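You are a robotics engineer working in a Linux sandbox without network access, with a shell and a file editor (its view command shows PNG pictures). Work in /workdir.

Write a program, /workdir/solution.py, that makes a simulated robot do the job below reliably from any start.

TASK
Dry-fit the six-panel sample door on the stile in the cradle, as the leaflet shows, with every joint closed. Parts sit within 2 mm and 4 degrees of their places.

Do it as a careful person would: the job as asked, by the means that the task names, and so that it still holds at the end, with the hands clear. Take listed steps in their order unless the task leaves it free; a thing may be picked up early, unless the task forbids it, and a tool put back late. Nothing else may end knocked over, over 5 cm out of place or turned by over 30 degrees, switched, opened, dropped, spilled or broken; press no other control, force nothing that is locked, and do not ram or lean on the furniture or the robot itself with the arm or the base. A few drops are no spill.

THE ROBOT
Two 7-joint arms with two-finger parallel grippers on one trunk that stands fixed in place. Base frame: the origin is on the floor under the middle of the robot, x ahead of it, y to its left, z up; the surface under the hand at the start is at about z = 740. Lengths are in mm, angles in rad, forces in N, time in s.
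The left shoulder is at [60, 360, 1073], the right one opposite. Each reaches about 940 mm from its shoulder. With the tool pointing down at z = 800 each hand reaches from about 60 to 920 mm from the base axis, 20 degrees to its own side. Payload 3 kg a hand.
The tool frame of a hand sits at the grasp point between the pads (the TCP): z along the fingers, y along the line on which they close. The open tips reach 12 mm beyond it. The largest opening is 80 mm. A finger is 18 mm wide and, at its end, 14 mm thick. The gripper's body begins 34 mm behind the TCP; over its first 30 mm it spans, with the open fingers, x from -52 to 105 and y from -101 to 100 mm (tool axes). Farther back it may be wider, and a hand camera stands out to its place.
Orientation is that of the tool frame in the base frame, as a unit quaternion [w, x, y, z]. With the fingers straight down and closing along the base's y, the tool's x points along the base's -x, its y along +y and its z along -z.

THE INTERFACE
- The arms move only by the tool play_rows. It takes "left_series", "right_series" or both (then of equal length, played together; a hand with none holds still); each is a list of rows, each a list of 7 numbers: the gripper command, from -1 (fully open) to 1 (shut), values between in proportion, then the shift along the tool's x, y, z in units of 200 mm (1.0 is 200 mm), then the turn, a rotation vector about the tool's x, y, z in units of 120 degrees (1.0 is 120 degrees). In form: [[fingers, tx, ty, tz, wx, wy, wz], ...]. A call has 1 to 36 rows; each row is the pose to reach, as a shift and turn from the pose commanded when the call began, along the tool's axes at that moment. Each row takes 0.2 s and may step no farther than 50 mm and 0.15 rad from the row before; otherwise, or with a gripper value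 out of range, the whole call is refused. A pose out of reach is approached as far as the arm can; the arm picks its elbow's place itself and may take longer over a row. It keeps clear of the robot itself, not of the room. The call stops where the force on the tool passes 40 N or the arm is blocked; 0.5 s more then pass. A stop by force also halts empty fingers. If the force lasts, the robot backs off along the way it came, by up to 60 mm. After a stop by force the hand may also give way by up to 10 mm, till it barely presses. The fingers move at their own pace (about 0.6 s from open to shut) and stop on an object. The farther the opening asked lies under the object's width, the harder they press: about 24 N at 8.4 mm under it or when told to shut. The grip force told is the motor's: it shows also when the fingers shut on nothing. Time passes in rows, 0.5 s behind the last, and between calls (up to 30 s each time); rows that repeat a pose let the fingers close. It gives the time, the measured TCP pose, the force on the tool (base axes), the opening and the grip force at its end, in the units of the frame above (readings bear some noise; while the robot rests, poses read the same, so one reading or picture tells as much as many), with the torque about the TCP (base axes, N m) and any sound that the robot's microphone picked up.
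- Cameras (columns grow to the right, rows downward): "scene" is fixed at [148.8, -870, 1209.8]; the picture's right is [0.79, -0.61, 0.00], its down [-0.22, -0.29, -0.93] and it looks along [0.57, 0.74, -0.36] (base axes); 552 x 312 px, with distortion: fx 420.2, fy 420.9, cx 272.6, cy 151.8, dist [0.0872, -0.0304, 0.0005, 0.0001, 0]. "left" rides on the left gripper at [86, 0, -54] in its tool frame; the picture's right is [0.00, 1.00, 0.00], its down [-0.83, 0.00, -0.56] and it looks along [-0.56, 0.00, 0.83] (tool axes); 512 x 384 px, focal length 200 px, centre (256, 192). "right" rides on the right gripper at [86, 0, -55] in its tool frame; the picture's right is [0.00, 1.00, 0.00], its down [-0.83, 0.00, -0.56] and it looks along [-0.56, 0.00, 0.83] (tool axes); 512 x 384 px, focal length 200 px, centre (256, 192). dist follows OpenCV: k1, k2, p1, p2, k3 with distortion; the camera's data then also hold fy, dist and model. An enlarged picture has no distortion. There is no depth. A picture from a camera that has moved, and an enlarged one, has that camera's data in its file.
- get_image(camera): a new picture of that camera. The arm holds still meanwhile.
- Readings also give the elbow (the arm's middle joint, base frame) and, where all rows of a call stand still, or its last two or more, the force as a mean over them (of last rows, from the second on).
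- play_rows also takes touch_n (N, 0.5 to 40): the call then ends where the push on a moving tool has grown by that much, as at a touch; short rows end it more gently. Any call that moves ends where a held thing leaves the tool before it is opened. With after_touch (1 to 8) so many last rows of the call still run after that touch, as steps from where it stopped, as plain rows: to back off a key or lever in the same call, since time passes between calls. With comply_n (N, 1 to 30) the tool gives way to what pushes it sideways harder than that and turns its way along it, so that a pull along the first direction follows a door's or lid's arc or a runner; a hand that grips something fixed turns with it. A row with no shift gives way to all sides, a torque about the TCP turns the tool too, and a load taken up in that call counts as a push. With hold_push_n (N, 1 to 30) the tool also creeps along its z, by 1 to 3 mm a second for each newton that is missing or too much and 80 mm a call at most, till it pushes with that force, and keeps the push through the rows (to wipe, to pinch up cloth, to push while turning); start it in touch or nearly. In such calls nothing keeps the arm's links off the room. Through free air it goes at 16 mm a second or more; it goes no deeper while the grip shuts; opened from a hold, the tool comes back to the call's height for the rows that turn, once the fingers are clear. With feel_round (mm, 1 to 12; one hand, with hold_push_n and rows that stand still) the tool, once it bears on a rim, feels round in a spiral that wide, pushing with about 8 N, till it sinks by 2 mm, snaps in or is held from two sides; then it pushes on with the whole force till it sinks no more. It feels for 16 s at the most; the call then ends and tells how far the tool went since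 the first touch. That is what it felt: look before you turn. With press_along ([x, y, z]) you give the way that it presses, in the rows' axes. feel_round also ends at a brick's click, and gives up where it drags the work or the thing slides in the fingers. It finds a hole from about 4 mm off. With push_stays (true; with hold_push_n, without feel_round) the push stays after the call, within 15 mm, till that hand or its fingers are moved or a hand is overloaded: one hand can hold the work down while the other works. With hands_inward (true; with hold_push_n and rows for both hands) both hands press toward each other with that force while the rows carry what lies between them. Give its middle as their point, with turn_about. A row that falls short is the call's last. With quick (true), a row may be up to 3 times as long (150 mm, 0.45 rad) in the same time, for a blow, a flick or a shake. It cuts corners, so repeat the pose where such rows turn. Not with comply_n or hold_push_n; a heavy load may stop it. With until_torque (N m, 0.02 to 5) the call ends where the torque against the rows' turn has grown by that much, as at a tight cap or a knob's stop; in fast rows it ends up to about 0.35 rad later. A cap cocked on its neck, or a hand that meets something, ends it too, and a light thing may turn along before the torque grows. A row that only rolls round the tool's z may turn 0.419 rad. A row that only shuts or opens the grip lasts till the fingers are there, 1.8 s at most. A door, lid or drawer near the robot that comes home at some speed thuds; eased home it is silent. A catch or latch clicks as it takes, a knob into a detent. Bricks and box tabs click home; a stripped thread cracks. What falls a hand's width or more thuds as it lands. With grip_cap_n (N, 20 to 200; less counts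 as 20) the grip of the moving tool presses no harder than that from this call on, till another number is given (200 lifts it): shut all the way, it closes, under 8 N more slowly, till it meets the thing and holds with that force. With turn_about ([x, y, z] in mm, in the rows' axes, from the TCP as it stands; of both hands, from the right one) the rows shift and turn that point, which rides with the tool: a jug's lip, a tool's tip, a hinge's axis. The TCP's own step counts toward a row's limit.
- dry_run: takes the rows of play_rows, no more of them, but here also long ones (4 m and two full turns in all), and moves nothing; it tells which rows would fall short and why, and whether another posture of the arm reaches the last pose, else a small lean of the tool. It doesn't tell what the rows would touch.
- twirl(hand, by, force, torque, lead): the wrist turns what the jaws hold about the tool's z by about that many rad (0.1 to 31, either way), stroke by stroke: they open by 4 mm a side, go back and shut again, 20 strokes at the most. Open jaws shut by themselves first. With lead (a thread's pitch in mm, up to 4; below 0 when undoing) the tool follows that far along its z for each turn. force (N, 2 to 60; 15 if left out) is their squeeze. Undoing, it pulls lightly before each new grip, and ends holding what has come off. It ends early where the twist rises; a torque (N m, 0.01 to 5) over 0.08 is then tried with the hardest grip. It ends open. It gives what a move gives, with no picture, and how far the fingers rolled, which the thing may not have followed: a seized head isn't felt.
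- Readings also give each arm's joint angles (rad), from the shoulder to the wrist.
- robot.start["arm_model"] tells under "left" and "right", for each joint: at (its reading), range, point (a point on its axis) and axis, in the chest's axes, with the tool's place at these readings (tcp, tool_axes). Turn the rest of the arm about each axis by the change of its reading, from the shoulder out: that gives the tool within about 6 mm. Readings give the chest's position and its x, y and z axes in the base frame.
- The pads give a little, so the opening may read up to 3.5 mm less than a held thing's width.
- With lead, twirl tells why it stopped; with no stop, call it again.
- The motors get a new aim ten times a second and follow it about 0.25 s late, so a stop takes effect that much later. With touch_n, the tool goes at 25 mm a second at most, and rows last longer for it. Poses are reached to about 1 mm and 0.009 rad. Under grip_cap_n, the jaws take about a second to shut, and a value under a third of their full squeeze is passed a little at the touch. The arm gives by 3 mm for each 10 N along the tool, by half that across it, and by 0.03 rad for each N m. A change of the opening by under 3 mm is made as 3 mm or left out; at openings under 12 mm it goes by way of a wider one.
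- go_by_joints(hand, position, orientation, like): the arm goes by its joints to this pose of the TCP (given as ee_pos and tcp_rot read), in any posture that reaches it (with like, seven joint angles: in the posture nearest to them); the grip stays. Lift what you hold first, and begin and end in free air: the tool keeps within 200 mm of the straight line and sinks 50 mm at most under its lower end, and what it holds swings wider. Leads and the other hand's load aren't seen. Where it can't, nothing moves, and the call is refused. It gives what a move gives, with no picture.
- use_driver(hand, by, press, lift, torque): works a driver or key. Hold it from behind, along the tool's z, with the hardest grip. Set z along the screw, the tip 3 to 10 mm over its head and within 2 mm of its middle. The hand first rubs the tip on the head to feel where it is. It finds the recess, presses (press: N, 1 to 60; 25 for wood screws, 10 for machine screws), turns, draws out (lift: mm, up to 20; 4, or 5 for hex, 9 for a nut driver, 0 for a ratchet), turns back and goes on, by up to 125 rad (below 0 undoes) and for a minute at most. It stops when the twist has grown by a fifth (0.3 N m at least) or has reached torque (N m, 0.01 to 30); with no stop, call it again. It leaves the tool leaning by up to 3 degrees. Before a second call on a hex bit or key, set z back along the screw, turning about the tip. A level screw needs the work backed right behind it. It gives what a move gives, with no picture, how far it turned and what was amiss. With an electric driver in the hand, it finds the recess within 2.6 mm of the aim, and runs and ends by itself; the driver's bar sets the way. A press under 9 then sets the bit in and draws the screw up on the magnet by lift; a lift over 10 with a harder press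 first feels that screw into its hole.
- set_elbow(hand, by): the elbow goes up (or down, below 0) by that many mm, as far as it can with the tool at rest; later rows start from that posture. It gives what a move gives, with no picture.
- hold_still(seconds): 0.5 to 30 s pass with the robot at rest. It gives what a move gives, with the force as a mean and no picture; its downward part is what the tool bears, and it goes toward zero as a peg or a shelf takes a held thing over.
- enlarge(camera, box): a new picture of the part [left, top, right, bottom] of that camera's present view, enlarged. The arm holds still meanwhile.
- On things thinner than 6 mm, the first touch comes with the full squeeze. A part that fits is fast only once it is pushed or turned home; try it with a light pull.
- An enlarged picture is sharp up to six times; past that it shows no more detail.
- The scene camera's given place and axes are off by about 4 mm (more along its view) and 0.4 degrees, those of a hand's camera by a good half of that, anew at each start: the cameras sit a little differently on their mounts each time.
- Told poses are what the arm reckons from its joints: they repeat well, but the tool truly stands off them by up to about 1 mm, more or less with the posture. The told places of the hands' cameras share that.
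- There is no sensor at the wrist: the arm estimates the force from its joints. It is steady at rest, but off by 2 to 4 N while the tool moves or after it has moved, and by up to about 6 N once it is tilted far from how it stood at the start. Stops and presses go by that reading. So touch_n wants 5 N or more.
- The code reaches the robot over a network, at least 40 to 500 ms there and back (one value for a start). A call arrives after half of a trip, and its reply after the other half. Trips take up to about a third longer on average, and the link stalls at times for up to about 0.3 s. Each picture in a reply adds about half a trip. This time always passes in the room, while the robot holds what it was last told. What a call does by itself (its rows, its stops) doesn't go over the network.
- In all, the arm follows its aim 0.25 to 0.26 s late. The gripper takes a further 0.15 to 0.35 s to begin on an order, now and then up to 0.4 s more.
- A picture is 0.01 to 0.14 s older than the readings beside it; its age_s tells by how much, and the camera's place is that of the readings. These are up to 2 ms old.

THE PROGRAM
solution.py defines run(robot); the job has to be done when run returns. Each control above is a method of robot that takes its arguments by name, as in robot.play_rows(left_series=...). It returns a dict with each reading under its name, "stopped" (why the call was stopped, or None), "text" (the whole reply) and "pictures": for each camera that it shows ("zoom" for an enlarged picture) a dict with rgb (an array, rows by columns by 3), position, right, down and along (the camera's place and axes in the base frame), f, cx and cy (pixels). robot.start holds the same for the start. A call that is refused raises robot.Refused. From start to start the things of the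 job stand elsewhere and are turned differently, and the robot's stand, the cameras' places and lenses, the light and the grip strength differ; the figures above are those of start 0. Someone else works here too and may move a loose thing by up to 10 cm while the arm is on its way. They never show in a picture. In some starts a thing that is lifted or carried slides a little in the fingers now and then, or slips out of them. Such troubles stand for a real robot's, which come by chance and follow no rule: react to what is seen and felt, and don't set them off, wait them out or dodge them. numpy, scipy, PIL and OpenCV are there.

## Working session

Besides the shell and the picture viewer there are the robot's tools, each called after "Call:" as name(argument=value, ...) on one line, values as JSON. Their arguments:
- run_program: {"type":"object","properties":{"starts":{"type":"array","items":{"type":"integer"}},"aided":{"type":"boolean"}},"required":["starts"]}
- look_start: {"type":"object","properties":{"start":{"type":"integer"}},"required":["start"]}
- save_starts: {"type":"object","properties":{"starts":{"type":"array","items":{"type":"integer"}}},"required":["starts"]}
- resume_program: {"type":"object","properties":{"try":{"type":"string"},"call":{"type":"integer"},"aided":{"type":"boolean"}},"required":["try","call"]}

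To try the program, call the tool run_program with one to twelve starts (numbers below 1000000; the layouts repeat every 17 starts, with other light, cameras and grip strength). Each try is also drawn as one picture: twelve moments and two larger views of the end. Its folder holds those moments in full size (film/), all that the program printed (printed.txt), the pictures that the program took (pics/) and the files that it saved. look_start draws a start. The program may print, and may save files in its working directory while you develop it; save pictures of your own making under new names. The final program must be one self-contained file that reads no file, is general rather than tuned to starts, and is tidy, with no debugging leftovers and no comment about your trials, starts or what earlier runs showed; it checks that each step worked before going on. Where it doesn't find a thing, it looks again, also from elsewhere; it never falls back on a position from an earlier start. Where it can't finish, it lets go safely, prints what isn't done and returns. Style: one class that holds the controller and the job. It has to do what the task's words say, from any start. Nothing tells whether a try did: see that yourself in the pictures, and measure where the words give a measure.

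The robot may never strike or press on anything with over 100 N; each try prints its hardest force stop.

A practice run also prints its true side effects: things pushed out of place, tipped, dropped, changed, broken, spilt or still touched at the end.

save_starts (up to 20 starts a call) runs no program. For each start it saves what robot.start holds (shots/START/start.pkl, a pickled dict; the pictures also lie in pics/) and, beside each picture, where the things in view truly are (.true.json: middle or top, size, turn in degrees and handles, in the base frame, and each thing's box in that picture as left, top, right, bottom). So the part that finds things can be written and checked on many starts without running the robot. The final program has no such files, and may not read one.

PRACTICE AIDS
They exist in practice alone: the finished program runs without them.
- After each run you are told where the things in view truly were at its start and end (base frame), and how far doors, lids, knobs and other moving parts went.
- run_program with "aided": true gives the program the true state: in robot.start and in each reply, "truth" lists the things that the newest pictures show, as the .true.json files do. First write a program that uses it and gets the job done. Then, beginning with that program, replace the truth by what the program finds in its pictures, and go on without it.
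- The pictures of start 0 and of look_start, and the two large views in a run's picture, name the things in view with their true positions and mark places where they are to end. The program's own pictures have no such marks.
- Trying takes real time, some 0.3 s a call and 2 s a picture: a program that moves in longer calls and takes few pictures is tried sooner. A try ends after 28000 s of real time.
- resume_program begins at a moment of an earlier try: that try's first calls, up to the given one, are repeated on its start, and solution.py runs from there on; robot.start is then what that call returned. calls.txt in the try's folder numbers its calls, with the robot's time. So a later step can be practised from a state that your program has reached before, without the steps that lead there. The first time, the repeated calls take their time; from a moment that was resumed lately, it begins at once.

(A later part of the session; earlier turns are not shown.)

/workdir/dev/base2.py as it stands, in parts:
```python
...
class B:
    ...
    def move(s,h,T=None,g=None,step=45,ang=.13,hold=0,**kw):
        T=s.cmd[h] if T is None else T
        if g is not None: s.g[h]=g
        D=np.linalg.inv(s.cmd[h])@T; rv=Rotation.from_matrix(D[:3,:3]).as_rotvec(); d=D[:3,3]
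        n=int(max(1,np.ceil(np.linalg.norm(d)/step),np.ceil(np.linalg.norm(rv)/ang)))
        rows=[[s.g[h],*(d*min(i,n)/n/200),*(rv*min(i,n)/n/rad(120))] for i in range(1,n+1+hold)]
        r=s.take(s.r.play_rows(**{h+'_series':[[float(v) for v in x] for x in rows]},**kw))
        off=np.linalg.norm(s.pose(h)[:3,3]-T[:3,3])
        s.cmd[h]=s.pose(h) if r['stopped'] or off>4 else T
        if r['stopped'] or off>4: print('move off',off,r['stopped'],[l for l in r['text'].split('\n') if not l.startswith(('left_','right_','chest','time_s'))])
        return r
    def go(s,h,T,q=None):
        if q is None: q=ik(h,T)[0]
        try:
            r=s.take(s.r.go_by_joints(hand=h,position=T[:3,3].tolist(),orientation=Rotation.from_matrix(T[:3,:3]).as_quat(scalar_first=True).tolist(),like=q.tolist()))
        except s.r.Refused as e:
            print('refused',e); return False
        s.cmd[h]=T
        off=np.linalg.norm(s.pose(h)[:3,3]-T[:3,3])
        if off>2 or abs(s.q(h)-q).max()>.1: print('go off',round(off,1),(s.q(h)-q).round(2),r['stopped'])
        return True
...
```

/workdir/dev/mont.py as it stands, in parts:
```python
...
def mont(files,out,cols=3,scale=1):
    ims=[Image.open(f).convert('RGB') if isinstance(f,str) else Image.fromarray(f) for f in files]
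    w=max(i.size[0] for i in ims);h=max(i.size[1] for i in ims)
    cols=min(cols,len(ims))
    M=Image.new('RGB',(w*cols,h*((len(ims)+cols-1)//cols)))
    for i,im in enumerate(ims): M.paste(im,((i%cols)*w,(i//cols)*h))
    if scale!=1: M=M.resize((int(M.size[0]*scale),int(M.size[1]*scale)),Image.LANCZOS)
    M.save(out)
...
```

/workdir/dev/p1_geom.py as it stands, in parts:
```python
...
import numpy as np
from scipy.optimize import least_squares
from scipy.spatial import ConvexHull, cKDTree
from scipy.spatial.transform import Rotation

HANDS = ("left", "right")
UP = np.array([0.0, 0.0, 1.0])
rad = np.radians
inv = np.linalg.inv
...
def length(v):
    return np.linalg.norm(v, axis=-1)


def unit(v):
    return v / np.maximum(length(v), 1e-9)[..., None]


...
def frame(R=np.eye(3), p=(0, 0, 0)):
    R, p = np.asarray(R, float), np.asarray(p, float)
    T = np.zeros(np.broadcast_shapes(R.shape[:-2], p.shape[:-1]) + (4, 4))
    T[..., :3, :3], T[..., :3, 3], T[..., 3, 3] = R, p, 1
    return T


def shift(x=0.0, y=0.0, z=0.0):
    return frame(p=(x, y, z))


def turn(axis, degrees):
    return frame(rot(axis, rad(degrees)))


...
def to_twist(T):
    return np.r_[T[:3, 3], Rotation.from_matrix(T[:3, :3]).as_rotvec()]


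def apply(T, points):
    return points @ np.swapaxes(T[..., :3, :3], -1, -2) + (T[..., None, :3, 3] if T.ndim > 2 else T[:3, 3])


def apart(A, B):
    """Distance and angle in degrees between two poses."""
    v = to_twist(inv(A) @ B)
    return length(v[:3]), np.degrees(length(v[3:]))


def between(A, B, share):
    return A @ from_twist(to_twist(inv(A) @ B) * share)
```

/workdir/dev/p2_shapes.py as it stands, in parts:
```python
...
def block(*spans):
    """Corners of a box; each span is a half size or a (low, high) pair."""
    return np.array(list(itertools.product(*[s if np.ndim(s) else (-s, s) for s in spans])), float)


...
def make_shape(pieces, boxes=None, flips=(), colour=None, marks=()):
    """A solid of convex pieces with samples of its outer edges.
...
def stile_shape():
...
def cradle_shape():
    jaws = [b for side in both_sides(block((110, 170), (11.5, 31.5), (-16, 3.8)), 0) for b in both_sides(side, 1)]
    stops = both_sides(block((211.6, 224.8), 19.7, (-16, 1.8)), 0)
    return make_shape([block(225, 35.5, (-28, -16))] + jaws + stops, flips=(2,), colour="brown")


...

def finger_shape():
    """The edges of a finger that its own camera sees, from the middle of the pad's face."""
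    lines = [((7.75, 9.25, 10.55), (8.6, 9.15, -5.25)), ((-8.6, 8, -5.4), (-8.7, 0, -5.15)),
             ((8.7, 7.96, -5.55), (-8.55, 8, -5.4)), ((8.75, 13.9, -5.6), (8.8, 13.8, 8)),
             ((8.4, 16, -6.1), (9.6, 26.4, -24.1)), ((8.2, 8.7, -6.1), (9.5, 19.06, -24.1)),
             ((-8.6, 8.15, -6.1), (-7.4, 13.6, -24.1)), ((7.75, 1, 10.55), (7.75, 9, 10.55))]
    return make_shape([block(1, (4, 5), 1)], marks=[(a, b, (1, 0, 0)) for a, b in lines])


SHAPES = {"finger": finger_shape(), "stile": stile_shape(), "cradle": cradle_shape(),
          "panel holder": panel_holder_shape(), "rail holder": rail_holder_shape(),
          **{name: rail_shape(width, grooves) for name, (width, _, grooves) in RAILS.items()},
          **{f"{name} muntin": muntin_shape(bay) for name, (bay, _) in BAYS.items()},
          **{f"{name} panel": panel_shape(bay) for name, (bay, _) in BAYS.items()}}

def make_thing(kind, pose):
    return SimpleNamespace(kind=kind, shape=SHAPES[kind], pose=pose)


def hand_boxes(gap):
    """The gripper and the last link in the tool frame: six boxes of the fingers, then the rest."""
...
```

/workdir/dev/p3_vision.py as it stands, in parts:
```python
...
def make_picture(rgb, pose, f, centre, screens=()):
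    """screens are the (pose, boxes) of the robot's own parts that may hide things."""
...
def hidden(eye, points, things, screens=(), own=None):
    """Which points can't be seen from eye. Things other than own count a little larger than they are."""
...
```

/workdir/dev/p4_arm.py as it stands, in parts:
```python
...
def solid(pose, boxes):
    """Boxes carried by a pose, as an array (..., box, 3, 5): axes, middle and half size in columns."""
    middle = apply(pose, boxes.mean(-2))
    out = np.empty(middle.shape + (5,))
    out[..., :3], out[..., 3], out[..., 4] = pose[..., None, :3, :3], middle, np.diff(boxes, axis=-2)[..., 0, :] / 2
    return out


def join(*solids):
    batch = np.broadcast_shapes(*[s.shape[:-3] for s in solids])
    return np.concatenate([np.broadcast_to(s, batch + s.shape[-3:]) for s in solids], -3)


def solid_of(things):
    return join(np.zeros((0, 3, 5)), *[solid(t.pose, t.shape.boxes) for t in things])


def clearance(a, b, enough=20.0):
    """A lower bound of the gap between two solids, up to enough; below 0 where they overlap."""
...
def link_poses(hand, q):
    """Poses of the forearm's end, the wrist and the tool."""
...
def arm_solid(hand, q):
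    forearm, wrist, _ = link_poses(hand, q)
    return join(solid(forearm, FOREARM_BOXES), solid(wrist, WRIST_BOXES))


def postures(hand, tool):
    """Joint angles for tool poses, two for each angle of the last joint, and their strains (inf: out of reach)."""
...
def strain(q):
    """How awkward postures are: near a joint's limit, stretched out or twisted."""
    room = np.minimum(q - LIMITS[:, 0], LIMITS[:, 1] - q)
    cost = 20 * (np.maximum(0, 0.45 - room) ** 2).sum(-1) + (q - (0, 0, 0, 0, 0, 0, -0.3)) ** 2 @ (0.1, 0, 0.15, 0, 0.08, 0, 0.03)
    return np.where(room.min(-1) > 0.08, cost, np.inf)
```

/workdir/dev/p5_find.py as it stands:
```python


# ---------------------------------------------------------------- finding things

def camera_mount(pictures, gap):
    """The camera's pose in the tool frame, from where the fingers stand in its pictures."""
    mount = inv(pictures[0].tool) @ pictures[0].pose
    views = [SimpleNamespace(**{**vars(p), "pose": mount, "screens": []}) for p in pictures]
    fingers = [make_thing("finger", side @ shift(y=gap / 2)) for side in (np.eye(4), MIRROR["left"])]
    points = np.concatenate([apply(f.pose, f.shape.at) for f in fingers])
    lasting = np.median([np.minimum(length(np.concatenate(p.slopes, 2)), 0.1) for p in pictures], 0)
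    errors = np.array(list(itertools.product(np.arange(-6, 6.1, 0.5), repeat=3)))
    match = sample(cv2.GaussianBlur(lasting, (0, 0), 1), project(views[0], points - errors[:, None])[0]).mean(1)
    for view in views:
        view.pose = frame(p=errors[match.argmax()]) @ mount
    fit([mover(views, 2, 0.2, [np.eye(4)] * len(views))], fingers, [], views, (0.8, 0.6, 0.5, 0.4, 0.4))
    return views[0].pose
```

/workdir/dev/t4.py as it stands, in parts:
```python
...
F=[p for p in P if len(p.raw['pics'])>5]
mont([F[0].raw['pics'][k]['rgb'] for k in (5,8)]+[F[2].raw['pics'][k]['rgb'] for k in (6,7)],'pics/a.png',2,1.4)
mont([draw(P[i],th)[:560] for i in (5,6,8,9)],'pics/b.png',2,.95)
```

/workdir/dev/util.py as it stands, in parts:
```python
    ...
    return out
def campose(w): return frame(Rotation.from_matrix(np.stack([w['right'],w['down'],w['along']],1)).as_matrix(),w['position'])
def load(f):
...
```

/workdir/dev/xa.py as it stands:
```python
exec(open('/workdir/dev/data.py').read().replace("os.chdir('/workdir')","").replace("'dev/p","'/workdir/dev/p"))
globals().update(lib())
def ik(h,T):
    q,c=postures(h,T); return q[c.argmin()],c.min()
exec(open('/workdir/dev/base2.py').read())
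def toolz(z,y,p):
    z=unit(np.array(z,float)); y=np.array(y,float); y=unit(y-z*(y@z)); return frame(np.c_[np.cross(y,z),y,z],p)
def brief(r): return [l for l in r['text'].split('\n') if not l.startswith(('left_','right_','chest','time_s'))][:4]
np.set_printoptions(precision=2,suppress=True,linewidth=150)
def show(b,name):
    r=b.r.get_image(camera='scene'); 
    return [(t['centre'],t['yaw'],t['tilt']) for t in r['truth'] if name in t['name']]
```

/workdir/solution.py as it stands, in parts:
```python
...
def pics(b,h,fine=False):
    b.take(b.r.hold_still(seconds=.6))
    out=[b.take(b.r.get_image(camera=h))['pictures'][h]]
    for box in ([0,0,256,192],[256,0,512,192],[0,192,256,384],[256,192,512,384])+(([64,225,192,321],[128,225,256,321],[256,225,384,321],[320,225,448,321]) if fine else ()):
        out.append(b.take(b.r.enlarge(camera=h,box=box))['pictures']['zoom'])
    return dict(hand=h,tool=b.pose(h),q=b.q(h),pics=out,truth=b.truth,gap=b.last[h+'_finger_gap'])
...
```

```bash
cd /workdir
cat > dev/build.py <<'E'
import glob,sys
src=''.join(open(f).read() for f in sorted(glob.glob('/workdir/dev/p[0-9]*_*.py')))
if __name__=='__main__':
    open('/workdir/solution.py','w').write(src+''.join(f"\nexec(compile(open('/workdir/dev/{f}').read(),'{f}','exec'))\n" for f in sys.argv[1:]))
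E
cat > dev/data.py <<'E'
import pickle,sys,os,time
sys.path.insert(0,"/workdir/dev"); from mont import mont
os.chdir('/workdir')
def lib(*names):
    import build
    open('/tmp/lib.py','w').write(build.src)
    g={}; exec(compile(build.src,'/tmp/lib.py','exec'),g)
    return g
E
cat > dev/p6_motion.py <<'E'


class Mishap(Exception):
    """A step went otherwise than planned; the robot takes stock before it goes on."""


class DoorFitter:
    PARKED = {"left": np.array([-0.45, -0.25, 0, 2.2, 0, 1.1, -0.3]), "right": np.array([-0.45, -0.25, 0, 2.2, 0, 1.1, -0.3])}

    def __init__(self, robot):
        self.robot = robot
        self.readings = dict(robot.start)
        self.random = np.random.default_rng(0)
        self.aim = {hand: self.tool(hand) for hand in HANDS}
        self.opening = dict.fromkeys(HANDS, 80.0)
        self.held = {}          # hand: (thing, its pose in the tool frame)
        self.mount = {}
        self.things = []
        self.table = 740.0

    # ------------------------------------------------------------ moving

    def call(self, name, **arguments):
        reply = getattr(self.robot, name)(**arguments)
        self.readings.update(reply)
        for hand, (thing, grip) in self.held.items():
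            thing.pose = self.tool(hand) @ grip
        return reply

    def tool(self, hand):
        w, x, y, z = self.readings[f"{hand}_tcp_rot"]
        return frame(Rotation.from_quat([x, y, z, w]).as_matrix(), self.readings[f"{hand}_ee_pos"])

    def joints(self, hand):
        return np.array(self.readings[f"{hand}_joint angles"])

    def gap(self, hand):
        return self.readings[f"{hand}_finger_gap"]

    def move(self, hand, *poses, step=25, rest=0, **options):
        """Moves the tool in straight lines through poses; tells whether it got there unstopped."""
        path = [self.aim[hand]]
        for pose in poses:
            distance, angle = apart(path[-1], pose)
            count = int(max(distance / step, angle / min(6, step / 2))) + 1
            path += [between(path[-1], pose, (k + 1) / count) for k in range(count)]
        path = path[1:] + path[-1:] * rest
        for first in range(0, len(path), 36):
            part = path[first:first + 36]
            rows = [[1 - self.opening[hand] / 40, *to_twist(inv(self.aim[hand]) @ T) / np.repeat([200, rad(120)], 3)]
                    for T in part]
            stopped = self.call("play_rows", **{f"{hand}_series": np.array(rows).tolist()}, **options)["stopped"]
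            self.aim[hand] = self.tool(hand) if stopped else part[-1]
            if stopped:
                return False
        return True

    def glide(self, hand, *poses, step=25, **options):
        """A move that should meet nothing."""
        for _ in range(2):
            if not self.move(hand, *poses, step=step, **options):
                raise Mishap(f"the {hand} hand met something")
            if np.less(apart(self.tool(hand), poses[-1]), (2.5, 1.5)).all():
                return
            self.aim[hand], poses = self.tool(hand), poses[-1:]
        raise Mishap(f"the {hand} hand fell short")

    def settle(self, hand, pose, within=0.2):
        """Brings the measured pose of a free tool to pose."""
        for _ in range(3):
            if np.less(apart(self.tool(hand), pose), (within, within / 2)).all():
                return
            if not self.move(hand, pose @ inv(self.tool(hand)) @ self.aim[hand], step=5, rest=1):
                raise Mishap(f"the {hand} hand met something")

    def set_fingers(self, hand, opening):
        if opening != self.opening[hand]:
            self.opening[hand] = opening
            self.move(hand, self.aim[hand], rest=4)

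    def limb(self, hand, q=None):
        """The arm, its hand and its load as a solid."""
        q = self.joints(hand) if q is None else q
        tool = link_poses(hand, q)[2]
        load = [solid(tool @ grip, thing.shape.boxes) for h, (thing, grip) in self.held.items() if h == hand]
        return join(arm_solid(hand, q), solid(tool, hand_boxes(self.gap(hand))), *load)

    def room(self, *without):
        """The table and all that lies on it as a solid."""
        without += tuple(thing for thing, _ in self.held.values())
        return join(solid(shift(z=self.table), np.array([[(480, -900, -60), (1400, 1000, 0)]], float)),
                    solid_of(t for t in self.things if t not in without))

    def route(self, hand, goal):
        """Postures that lead to goal through free air, keeping a load over the table where that can be done."""
        start, around = self.joints(hand), join(self.room(), self.limb(OTHER[hand]))
        ends = np.array([start, goal])
        margins = np.minimum(clearance(self.limb(hand, ends), around) - 1, 14)

        def free(q):
            near = abs(q[:, None] - ends).max(2) * 80 + margins
            return (clearance(self.limb(hand, q), around) > np.minimum(near.min(1), 14)) & (
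                link_poses(hand, q)[2][:, 0, 3] > 250)

        def way(a, b):
            return np.linspace(a, b, int(abs(b - a) @ (30, 30, 20, 20, 12, 12, 10)) + 2)

        def cost(q):
            tools = link_poses(hand, q)[2]
            at = (tools @ self.held[hand][1] if hand in self.held else tools)[..., :3, 3]
            risk = np.clip(590 - at[..., 0], 0, 60) / 6 + np.maximum(at[..., 2] - 1000, 0) / 100 if hand in self.held else 0
            return length(np.diff(q, axis=-2)).sum(-1) + (length(np.diff(at, axis=-2)) * (1 + risk + 0 * at[..., 0])[..., 1:]).sum(-1) / 300

        nodes = ends
        for spread in (0.2, 0.4, 0.7, 1.0):
            share = self.random.random((60, 1))
            more = start + share * (goal - start) + self.random.normal(0, spread, (60, 7))
            nodes = np.r_[nodes, more[np.isfinite(strain(more)) & free(more)][:25]]
            costs = cost(np.linspace(nodes[:, None], nodes[None], 7, axis=2)) + 0.5
            passed = set()
            while True:
                total, before = dijkstra(costs, indices=0, return_predecessors=True)
                if np.isinf(total[1]):
                    break
                path = [1]
                while path[0]:
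                    path.insert(0, before[path[0]])
                for leg in set(zip(path, path[1:])) - passed:
                    if not free(way(*nodes[list(leg)])).all():
                        costs[leg] = np.inf
                        break
                    passed.add(leg)
                else:
                    return nodes[path[1:]]
        raise Mishap(f"no free way for the {hand} arm")

    def travel(self, hand, goal):
        """Goes by the joints to a posture, in legs short enough to be followed as planned."""
        if abs(goal - self.joints(hand)).max() < 0.01:
            return
        for node in self.route(hand, goal):
            start = self.joints(hand)
            for q in np.linspace(start, node, int(abs(node - start) @ (1, 1, 0.7, 0.7, 0.5, 0.6, 0.1) / 1.3) + 2)[1:]:
                pose = link_poses(hand, q)[2]
                x, y, z, w = Rotation.from_matrix(pose[:3, :3]).as_quat().tolist()
                reply = self.call("go_by_joints", hand=hand, position=pose[:3, 3].tolist(), orientation=[w, x, y, z],
                                  like=q.tolist())
                self.aim[hand] = self.tool(hand) if reply["stopped"] else pose
                if reply["stopped"]:
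                    raise Mishap(f"the {hand} arm was stopped on its way")

    def park(self, hand):
        self.travel(hand, self.PARKED[hand])

    def reach(self, hand, paths, around=None):
        """For tool paths (path, pose, 4, 4): the best first posture, and its cost (inf where there is none)."""
        q, cost = postures(hand, paths)
        cost = cost.max(1) + 4 * np.maximum(abs(np.diff(q[..., [1, 3, 4, 5]], axis=1)) - 0.3, 0).sum((1, 3))
        order = np.argsort(cost, 1)[:, :12:3 if around is not None else 12]
        rows = np.arange(len(paths))[:, None]
        q, cost = np.swapaxes(q, 1, 2)[rows, order], cost[rows, order]
        if around is not None:
            ok = np.isfinite(cost)
            cost[ok] += np.where(clearance(arm_solid(hand, q[ok]), around).min(1) < 10, np.inf, 0)
        return q[rows[:, 0], cost.argmin(1), 0], cost.min(1)
E
cat > dev/p7_look.py <<'E'

    # ------------------------------------------------------------ looking

    def picture(self, hand):
        """The hand camera's view at twice its resolution, from four enlarged quarters."""
        self.call("hold_still", seconds=0.5)
        whole = self.call("get_image", camera=hand)["pictures"][hand]
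        rows, columns = whole["rgb"].shape[:2]
        rgb = np.zeros((2 * rows, 2 * columns, 3), np.float32)
        for left, top in itertools.product((0, columns // 2), (0, rows // 2)):
            box = [left, top, left + columns // 2, top + rows // 2]
            part = cv2.resize(self.call("enlarge", camera=hand, box=box)["pictures"]["zoom"]["rgb"], (columns, rows))
            small = cv2.resize(part, None, fx=0.5, fy=0.5, interpolation=cv2.INTER_AREA)
            wide = whole["rgb"][top:box[3], left:box[2]]
            good = np.maximum(small, wide).max(2) < 240
            gain = (wide[good].sum(0) + 1) / (small[good].sum(0) + 1)
            rgb[2 * top:2 * box[3], 2 * left:2 * box[2]] = part * gain
        tool = self.tool(hand)
        told = frame(Rotation.from_matrix(np.c_[whole["right"], whole["down"], whole["along"]]).as_matrix(), whole["position"])
        screens = [(tool, hand_boxes(self.gap(hand))[:7]), (self.tool(OTHER[hand]), hand_boxes(self.gap(OTHER[hand])))]
        picture = make_picture(rgb, tool @ self.mount[hand] if hand in self.mount else told,
                               2 * whole["f"], (2 * whole["cx"], 2 * whole["cy"]), screens)
        picture.tool = tool
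        return picture

    def view_from(self, hand, eye, target):
        """Takes a picture of target from about eye; None if the arm can't get there."""
        sight = unit(np.subtract(target, eye, dtype=float))
        right = unit(np.cross(sight, (1, 0, 0)))
        camera = frame(np.c_[right, np.cross(sight, right), sight], eye)
        options = np.array(list(itertools.product((0, 30, 60), range(-180, 180, 30), (-10, 0, -25))))
        tools = np.array([shift(z=up) @ camera @ turn(2, roll) @ turn(0, tip) @ inv(CAMERA) for up, roll, tip in options])
        around = join(self.room(), self.limb(OTHER[hand]))
        q, cost = self.reach(hand, tools[:, None], around)
        cost += abs(options - (0, 0, -10)) @ (0.02, 0.004, 0.02) + 0.1 * length(q - self.joints(hand))
        cost[clearance(solid(tools, hand_boxes(80)), around) < 20] = np.inf
        if np.isinf(cost.min()):
            return None
        self.travel(hand, q[cost.argmin()])
        return self.picture(hand)

    def sweep(self, offset=0):
        """Pictures of the whole table, from a zigzag above it."""
        pictures = []
        for hand, places in (("right", range(-480, 0, 85)), ("left", range(30, 700, 85))):
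            self.park(OTHER[hand])
            self.set_fingers(hand, 80)
            taken = []
            for k, y in enumerate(places):
                x = (590, 720, 850)[(k + offset) % 3]
                taken.append(self.view_from(hand, (x, y, self.table + 330), (0.7 * x + 220, y, self.table)))
            taken = [p for p in taken if p]
            if hand not in self.mount:
                self.mount[hand] = camera_mount(taken, self.gap(hand))
                for picture in taken:
                    picture.pose = picture.tool @ self.mount[hand]
            pictures += taken
        return pictures
E
python3 - <<'E'
s=open('/workdir/dev/p1_geom.py').read()
s=s.replace('HANDS = ("left", "right")\n','HANDS = ("left", "right")\nOTHER = dict(zip(HANDS, HANDS[::-1]))\n').replace("from scipy.optimize import least_squares\n","from scipy.sparse.csgraph import dijkstra\n")
open('/workdir/dev/p1_geom.py','w').write(s)
s=open('/workdir/dev/p4_arm.py').read()
s=s.replace("ROLLS = ","CAMERA = shift(86, 0, -54) @ turn(1, -34.3) @ turn(2, 90)   # about where it sits in the tool frame\nROLLS = ")
open('/workdir/dev/p4_arm.py','w').write(s)
s=open('/workdir/dev/p2_shapes.py').read()
s=s.replace('''def make_thing(kind, pose):
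    return SimpleNamespace(kind=kind, shape=SHAPES[kind], pose=pose)''','''class Record(SimpleNamespace):
    """Named values that are equal only to themselves."""
    __eq__, __ne__, __hash__ = object.__eq__, object.__ne__, object.__hash__


def make_thing(kind, pose):
    return Record(kind=kind, shape=SHAPES[kind], pose=pose)''')
open('/workdir/dev/p2_shapes.py','w').write(s)
E
cat > dev/x2.py <<'E'
import pickle,json
def layout_of(robot):
    import os; return int(os.getcwd().split('start')[-1])%17
def pack(P): return [dict(rgb=cv2.imencode('.jpg',np.clip(p.rgb,0,255).astype(np.uint8),[1,97,cv2.IMWRITE_JPEG_SAMPLING_FACTOR,cv2.IMWRITE_JPEG_SAMPLING_FACTOR_444])[1],pose=p.pose,f=p.f,centre=p.centre+.5,screens=p.screens,tool=p.tool) for p in P]
def run(robot):
    d=DoorFitter(robot); P=d.sweep()
    pickle.dump(pack(P),open(f'/workdir/data/S{layout_of(robot)}.pkl','wb')); print(len(P))
E
cat >> dev/util.py <<'E'
def unpack(V):
    P=[]
    for v in V:
        p=make_picture(cv2.imdecode(v['rgb'],1),v['pose'],v['f'],v['centre'],v['screens']); p.tool=v['tool']; P.append(p)
    return P
def loadS(L): return unpack(pickle.load(open(f'data/S{L}.pkl','rb')))
def truthof(L): return list({(t['name'],tuple(t['centre'])):t for v in pickle.load(open(f'data/L{L}.pkl','rb')) for t in v['truth']}.values())
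E
cd dev; python3 -c "
from util import *
print(CAMERA, link_poses('left',DoorFitter.PARKED['left'])[2])
pickle.dump({L:truthof(L) for L in range(17)},open('data/truth.pkl','wb'))"; sed -i "s/^def truthof.*/def truthof(L): return pickle.load(open('data\/truth.pkl','rb'))[L]/" util.py; python3 build.py x2.py
```

```text
[[  0.    -0.83  -0.56  86.  ]
 [  1.     0.     0.     0.  ]
 [  0.    -0.56   0.83 -54.  ]
 [  0.     0.     0.     1.  ]] [[  -0.99   -0.15    0.08  506.24]
 [  -0.15    0.99    0.04  575.56]
 [  -0.09    0.03   -1.   1135.99]
 [   0.      0.      0.      1.  ]]
```

Call:
run_program(starts=[0,13,15], aided=true)

```text
start 0: the program ran to its end; ended at 109 s after 113 calls; force stops 0; side effects: none; picture: runs/015_start0/film.png
truly, at the start (base frame, mm): door stile middle [712.0, 0.0, 756.0], turned -89.0 degrees; bottom door rail middle [887.0, 172.0, 757.0], turned -177.0 degrees; lock door rail middle [770.0, 90.0, 764.0], turned -171.0 degrees; frieze door rail middle [635.0, 213.0, 751.0], turned -63.0 degrees; top door rail middle [743.0, 44.0, 755.0], turned 116.0 degrees; medium raised panel middle [767.0, -366.0, 779.0], turned -115.0 degrees; medium raised panel middle [716.0, -475.0, 779.0], turned -115.0 degrees; medium muntin middle [602.0, -130.0, 753.0], turned -141.0 degrees; long raised panel middle [693.0, -348.0, 779.0], turned -115.0 degrees; long raised panel middle [791.0, -493.0, 779.0], turned -115.0 degrees; long muntin middle [574.0, 104.0, 753.0], turned -141.0 degrees; short raised panel middle [642.0, -456.0, 779.0], turned -115.0 degrees; short raised panel middle [842.0, -384.0, 779.0], turned -115.0 degrees; short muntin middle [620.0, -26.0, 753.0], turned 136.0 degrees; door stile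 middle [820.0, 0.0, 768.0], turned -90.0 degrees; panel holder middle [742.0, -420.0, 754.0], turned -115.0 degrees
truly, at the end (base frame, mm): door stile middle [712.0, 0.0, 756.0], turned -89.0 degrees; bottom door rail middle [887.0, 172.0, 757.0], turned -177.0 degrees; lock door rail middle [770.0, 90.0, 764.0], turned -171.0 degrees; frieze door rail middle [635.0, 213.0, 751.0], turned -63.0 degrees; top door rail middle [743.0, 44.0, 755.0], turned 116.0 degrees; medium raised panel middle [767.0, -366.0, 779.0], turned -115.0 degrees; medium raised panel middle [716.0, -475.0, 779.0], turned -115.0 degrees; medium muntin middle [602.0, -130.0, 753.0], turned -141.0 degrees; long raised panel middle [693.0, -348.0, 779.0], turned -115.0 degrees; long raised panel middle [791.0, -493.0, 779.0], turned -115.0 degrees; long muntin middle [574.0, 104.0, 753.0], turned -141.0 degrees; short raised panel middle [642.0, -456.0, 779.0], turned -115.0 degrees; short raised panel middle [842.0, -384.0, 779.0], turned -115.0 degrees; short muntin middle [620.0, -26.0, 753.0], turned 136.0 degrees; door stile middle [820.0, 0.0, 768.0], turned -90.0 degrees; rail holder middle [680.0, 345.0, 754.0], turned -90.0 degrees
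14

start 13: the program ran to its end; ended at 94 s after 113 calls; force stops 0; side effects: none; picture: runs/015_start13/film.png
truly, at the start (base frame, mm): door stile middle [682.0, 73.0, 756.0], turned -90.0 degrees; bottom door rail middle [586.0, 221.0, 751.0], turned -7.0 degrees; lock door rail middle [813.0, 397.0, 753.0], turned -25.0 degrees; frieze door rail middle [888.0, 419.0, 758.0], turned 134.0 degrees; top door rail middle [830.0, 129.0, 768.0], turned -91.0 degrees; medium raised panel middle [703.0, -226.0, 779.0], turned -89.0 degrees; medium raised panel middle [706.0, -346.0, 779.0], turned -89.0 degrees; medium muntin middle [746.0, -29.0, 753.0], turned -86.0 degrees; long raised panel middle [629.0, -243.0, 779.0], turned -89.0 degrees; long raised panel middle [781.0, -329.0, 779.0], turned -89.0 degrees; long muntin middle [595.0, 119.0, 753.0], turned -141.0 degrees; short raised panel middle [632.0, -363.0, 779.0], turned -89.0 degrees; short raised panel middle [778.0, -209.0, 779.0], turned -89.0 degrees; short muntin middle [583.0, -8.0, 753.0], turned 11.0 degrees; door stile middle [911.0, 136.0, 756.0], turned 91.0 degrees; panel holder middle [705.0, -286.0, 754.0], turned -89.0 degrees
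truly, at the end (base frame, mm): door stile middle [682.0, 73.0, 756.0], turned -90.0 degrees; bottom door rail middle [586.0, 221.0, 751.0], turned -7.0 degrees; lock door rail middle [813.0, 397.0, 753.0], turned -25.0 degrees; frieze door rail middle [888.0, 419.0, 758.0], turned 134.0 degrees; top door rail middle [830.0, 129.0, 768.0], turned -91.0 degrees; medium raised panel middle [703.0, -226.0, 779.0], turned -89.0 degrees; medium raised panel middle [706.0, -346.0, 779.0], turned -89.0 degrees; medium muntin middle [746.0, -29.0, 753.0], turned -86.0 degrees; long raised panel middle [629.0, -243.0, 779.0], turned -89.0 degrees; long raised panel middle [781.0, -329.0, 779.0], turned -89.0 degrees; long muntin middle [595.0, 119.0, 753.0], turned -141.0 degrees; short raised panel middle [632.0, -363.0, 779.0], turned -89.0 degrees; short raised panel middle [778.0, -209.0, 779.0], turned -89.0 degrees; short muntin middle [583.0, -8.0, 753.0], turned 11.0 degrees; door stile middle [911.0, 136.0, 756.0], turned 91.0 degrees; rail holder middle [667.0, 428.0, 754.0], turned -97.0 degrees
14

start 15: the program ran to its end; ended at 88 s after 112 calls; force stops 0; side effects: none; picture: runs/015_start15/film.png
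truly, at the start (base frame, mm): door stile middle [723.0, 30.0, 756.0], turned -89.0 degrees; bottom door rail middle [622.0, 346.0, 831.0], turned -88.0 degrees; lock door rail middle [935.0, 438.0, 751.0], turned 75.0 degrees; frieze door rail middle [709.0, 556.0, 751.0], turned 127.0 degrees; top door rail middle [758.0, 560.0, 774.0], turned -53.0 degrees; medium raised panel middle [738.0, -277.0, 779.0], turned -99.0 degrees; medium raised panel middle [719.0, -395.0, 779.0], turned -99.0 degrees; medium muntin middle [548.0, -267.0, 753.0], turned 90.0 degrees; long raised panel middle [661.0, -280.0, 779.0], turned -99.0 degrees; long raised panel middle [796.0, -392.0, 779.0], turned -99.0 degrees; long muntin middle [635.0, 84.0, 753.0], turned -57.0 degrees; short raised panel middle [643.0, -398.0, 779.0], turned -99.0 degrees; short raised panel middle [814.0, -273.0, 779.0], turned -99.0 degrees; short muntin middle [572.0, -129.0, 753.0], turned -158.0 degrees; door stile middle [756.0, 142.0, 751.0], turned -90.0 degrees; rail holder middle [666.0, 393.0, 754.0], turned -88.0 degrees
truly, at the end (base frame, mm): door stile middle [723.0, 30.0, 756.0], turned -89.0 degrees; bottom door rail middle [622.0, 346.0, 831.0], turned -88.0 degrees; lock door rail middle [935.0, 438.0, 751.0], turned 75.0 degrees; frieze door rail middle [709.0, 556.0, 751.0], turned 127.0 degrees; top door rail middle [758.0, 560.0, 774.0], turned -53.0 degrees; medium raised panel middle [738.0, -277.0, 779.0], turned -99.0 degrees; medium raised panel middle [719.0, -395.0, 779.0], turned -99.0 degrees; medium muntin middle [548.0, -267.0, 753.0], turned 90.0 degrees; long raised panel middle [661.0, -280.0, 779.0], turned -99.0 degrees; long raised panel middle [796.0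, -392.0, 779.0], turned -99.0 degrees; long muntin middle [635.0, 84.0, 753.0], turned -57.0 degrees; short raised panel middle [643.0, -398.0, 779.0], turned -99.0 degrees; short raised panel middle [814.0, -273.0, 779.0], turned -99.0 degrees; short muntin middle [572.0, -129.0, 753.0], turned -158.0 degrees; door stile middle [756.0, 142.0, 751.0], turned -90.0 degrees; rail holder middle [666.0, 393.0, 754.0], turned -88.0 degrees
14
```

```bash
cd /workdir; python3 - <<'E'
s=open('dev/p2_shapes.py').read()
s=s.replace('def finger_shape():','''def leaflet_shape():
    board = apply(shift(y=-29.5) @ turn(0, -26.9), block(210, (0, 2), 148.5))
    slices = [block(210, (y, 97), (z, z + 53)) for y, z in zip(np.arange(-97, 30, 26.8), np.arange(-132.5, 132, 53))]
    return make_shape([board], slices, colour="white")


def finger_shape():''').replace('"stile": stile_shape(), "cradle": cradle_shape(),','"leaflet": leaflet_shape(), "stile": stile_shape(), "cradle": cradle_shape(),')
open('dev/p2_shapes.py','w').write(s)
E
cat >> dev/p5_find.py <<'E'


def sight_lines(picture):
    """The directions to both ends of each straight edge in a picture."""
    grey = np.clip((np.log(picture.rgb[..., 0] + 60) - 4.1) * 150, 0, 255).astype(np.uint8)
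    ends = cv2.createLineSegmentDetector().detect(grey)[0].reshape(-1, 2, 2)
    ends = ends[length(ends[:, 1] - ends[:, 0]) > 12]
    rays = unit(np.dstack([(ends - picture.centre) / picture.f, np.ones((len(ends), 2))])) @ picture.pose[:3, :3].T
    eye = picture.pose[:3, 3]
    return rays[~hidden(eye, eye + 200 * rays.mean(1), [], picture.screens)]


def edges_in_space(pictures, table):
    """Straight edges on and over the table, as pairs of ends, on which three or more pictures agree."""
    rays = [sight_lines(p) for p in pictures]
    eyes = [p.pose[:3, 3] for p in pictures]
    normals = [unit(np.cross(r[:, 0], r[:, 1])) for r in rays]
    edges = []
    for i, (own, eye) in enumerate(zip(rays, eyes)):
        matches = []
        for j in np.argsort(length(np.array(eyes) - eye))[1:9]:
            depth = ((normals[j] @ (eyes[j] - eye)) / (own @ normals[j].T + 1e-9)).transpose(0, 2, 1)
            height = eye[2] + depth * own[:, None, :, 2] - table
            slant = np.sqrt(np.maximum(1 - (normals[i] @ normals[j].T) ** 2, 0))
            a, b = np.nonzero(((depth > 60) & (depth < 700) & (height > -8) & (height < 280)).all(2) & (slant > 0.15))
            seen = eye - eyes[j] + depth[a, b, :, None] * own[a]
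            middle, half = rays[j][b].mean(1), np.diff(rays[j][b], axis=1)[:, 0] / 2
            ahead = (seen * middle[:, None]).sum(2) / (middle ** 2).sum(1)[:, None]
            start, end = ((seen * half[:, None]).sum(2) / (half ** 2).sum(1)[:, None] / ahead).T
            shared = np.minimum(end, 1) - np.maximum(start, -1)
            good = (end > start) & (shared > 0.6 * np.minimum(end - start, 2)) & (shared > 0.25 * np.maximum(end - start, 2))
            matches.append(np.c_[a, 0 * a + j, slant[a, b], depth[a, b]][good])
        matches = np.concatenate(matches)
        for k in np.unique(matches[:, 0]):
            _, view, slant, *depths = matches[matches[:, 0] == k].T
            depths = np.transpose(depths)
            off = abs(depths[:, None] - depths).mean(2) / np.hypot(1 / slant, 1 / slant[:, None])
            agree = np.exp(-(off / 0.9) ** 2)
            votes = sum(agree[:, view == j].max(1) for j in np.unique(view))
            if votes.max() > 2.2:
                weights = agree[votes.argmax()] * slant ** 2
                edges.append(eye + (weights @ depths / weights.sum())[:, None] * own[int(k)])
    return np.reshape(edges, (-1, 2, 3))
E
cat > dev/t7.py <<'E'
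from util import *
ims=[]
for L in map(int,sys.argv[1].split(',')):
    P=loadS(L); t=time.time(); E=edges_in_space(P,740); print(len(E),time.time()-t)
    im=np.zeros((640,1500,3),np.uint8)
    for a,b in E:
        z=(a[2]+b[2])/2; c=cv2.applyColorMap(np.uint8([[np.clip((z-730)*3.2,0,255)]]),cv2.COLORMAP_TURBO)[0,0][::-1].tolist()
        cv2.line(im,*[(int((760-p[1])*1.1*16),int((1060-p[0])*1.1*16)) for p in (a,b)],c,1,cv2.LINE_AA,4)
    ims.append(im)
mont(ims,'pics/a.png',1,1)
E
cd dev; python3 t7.py 0,15
```

```text
1042 1.3681178092956543
973 1.3898706436157227
```

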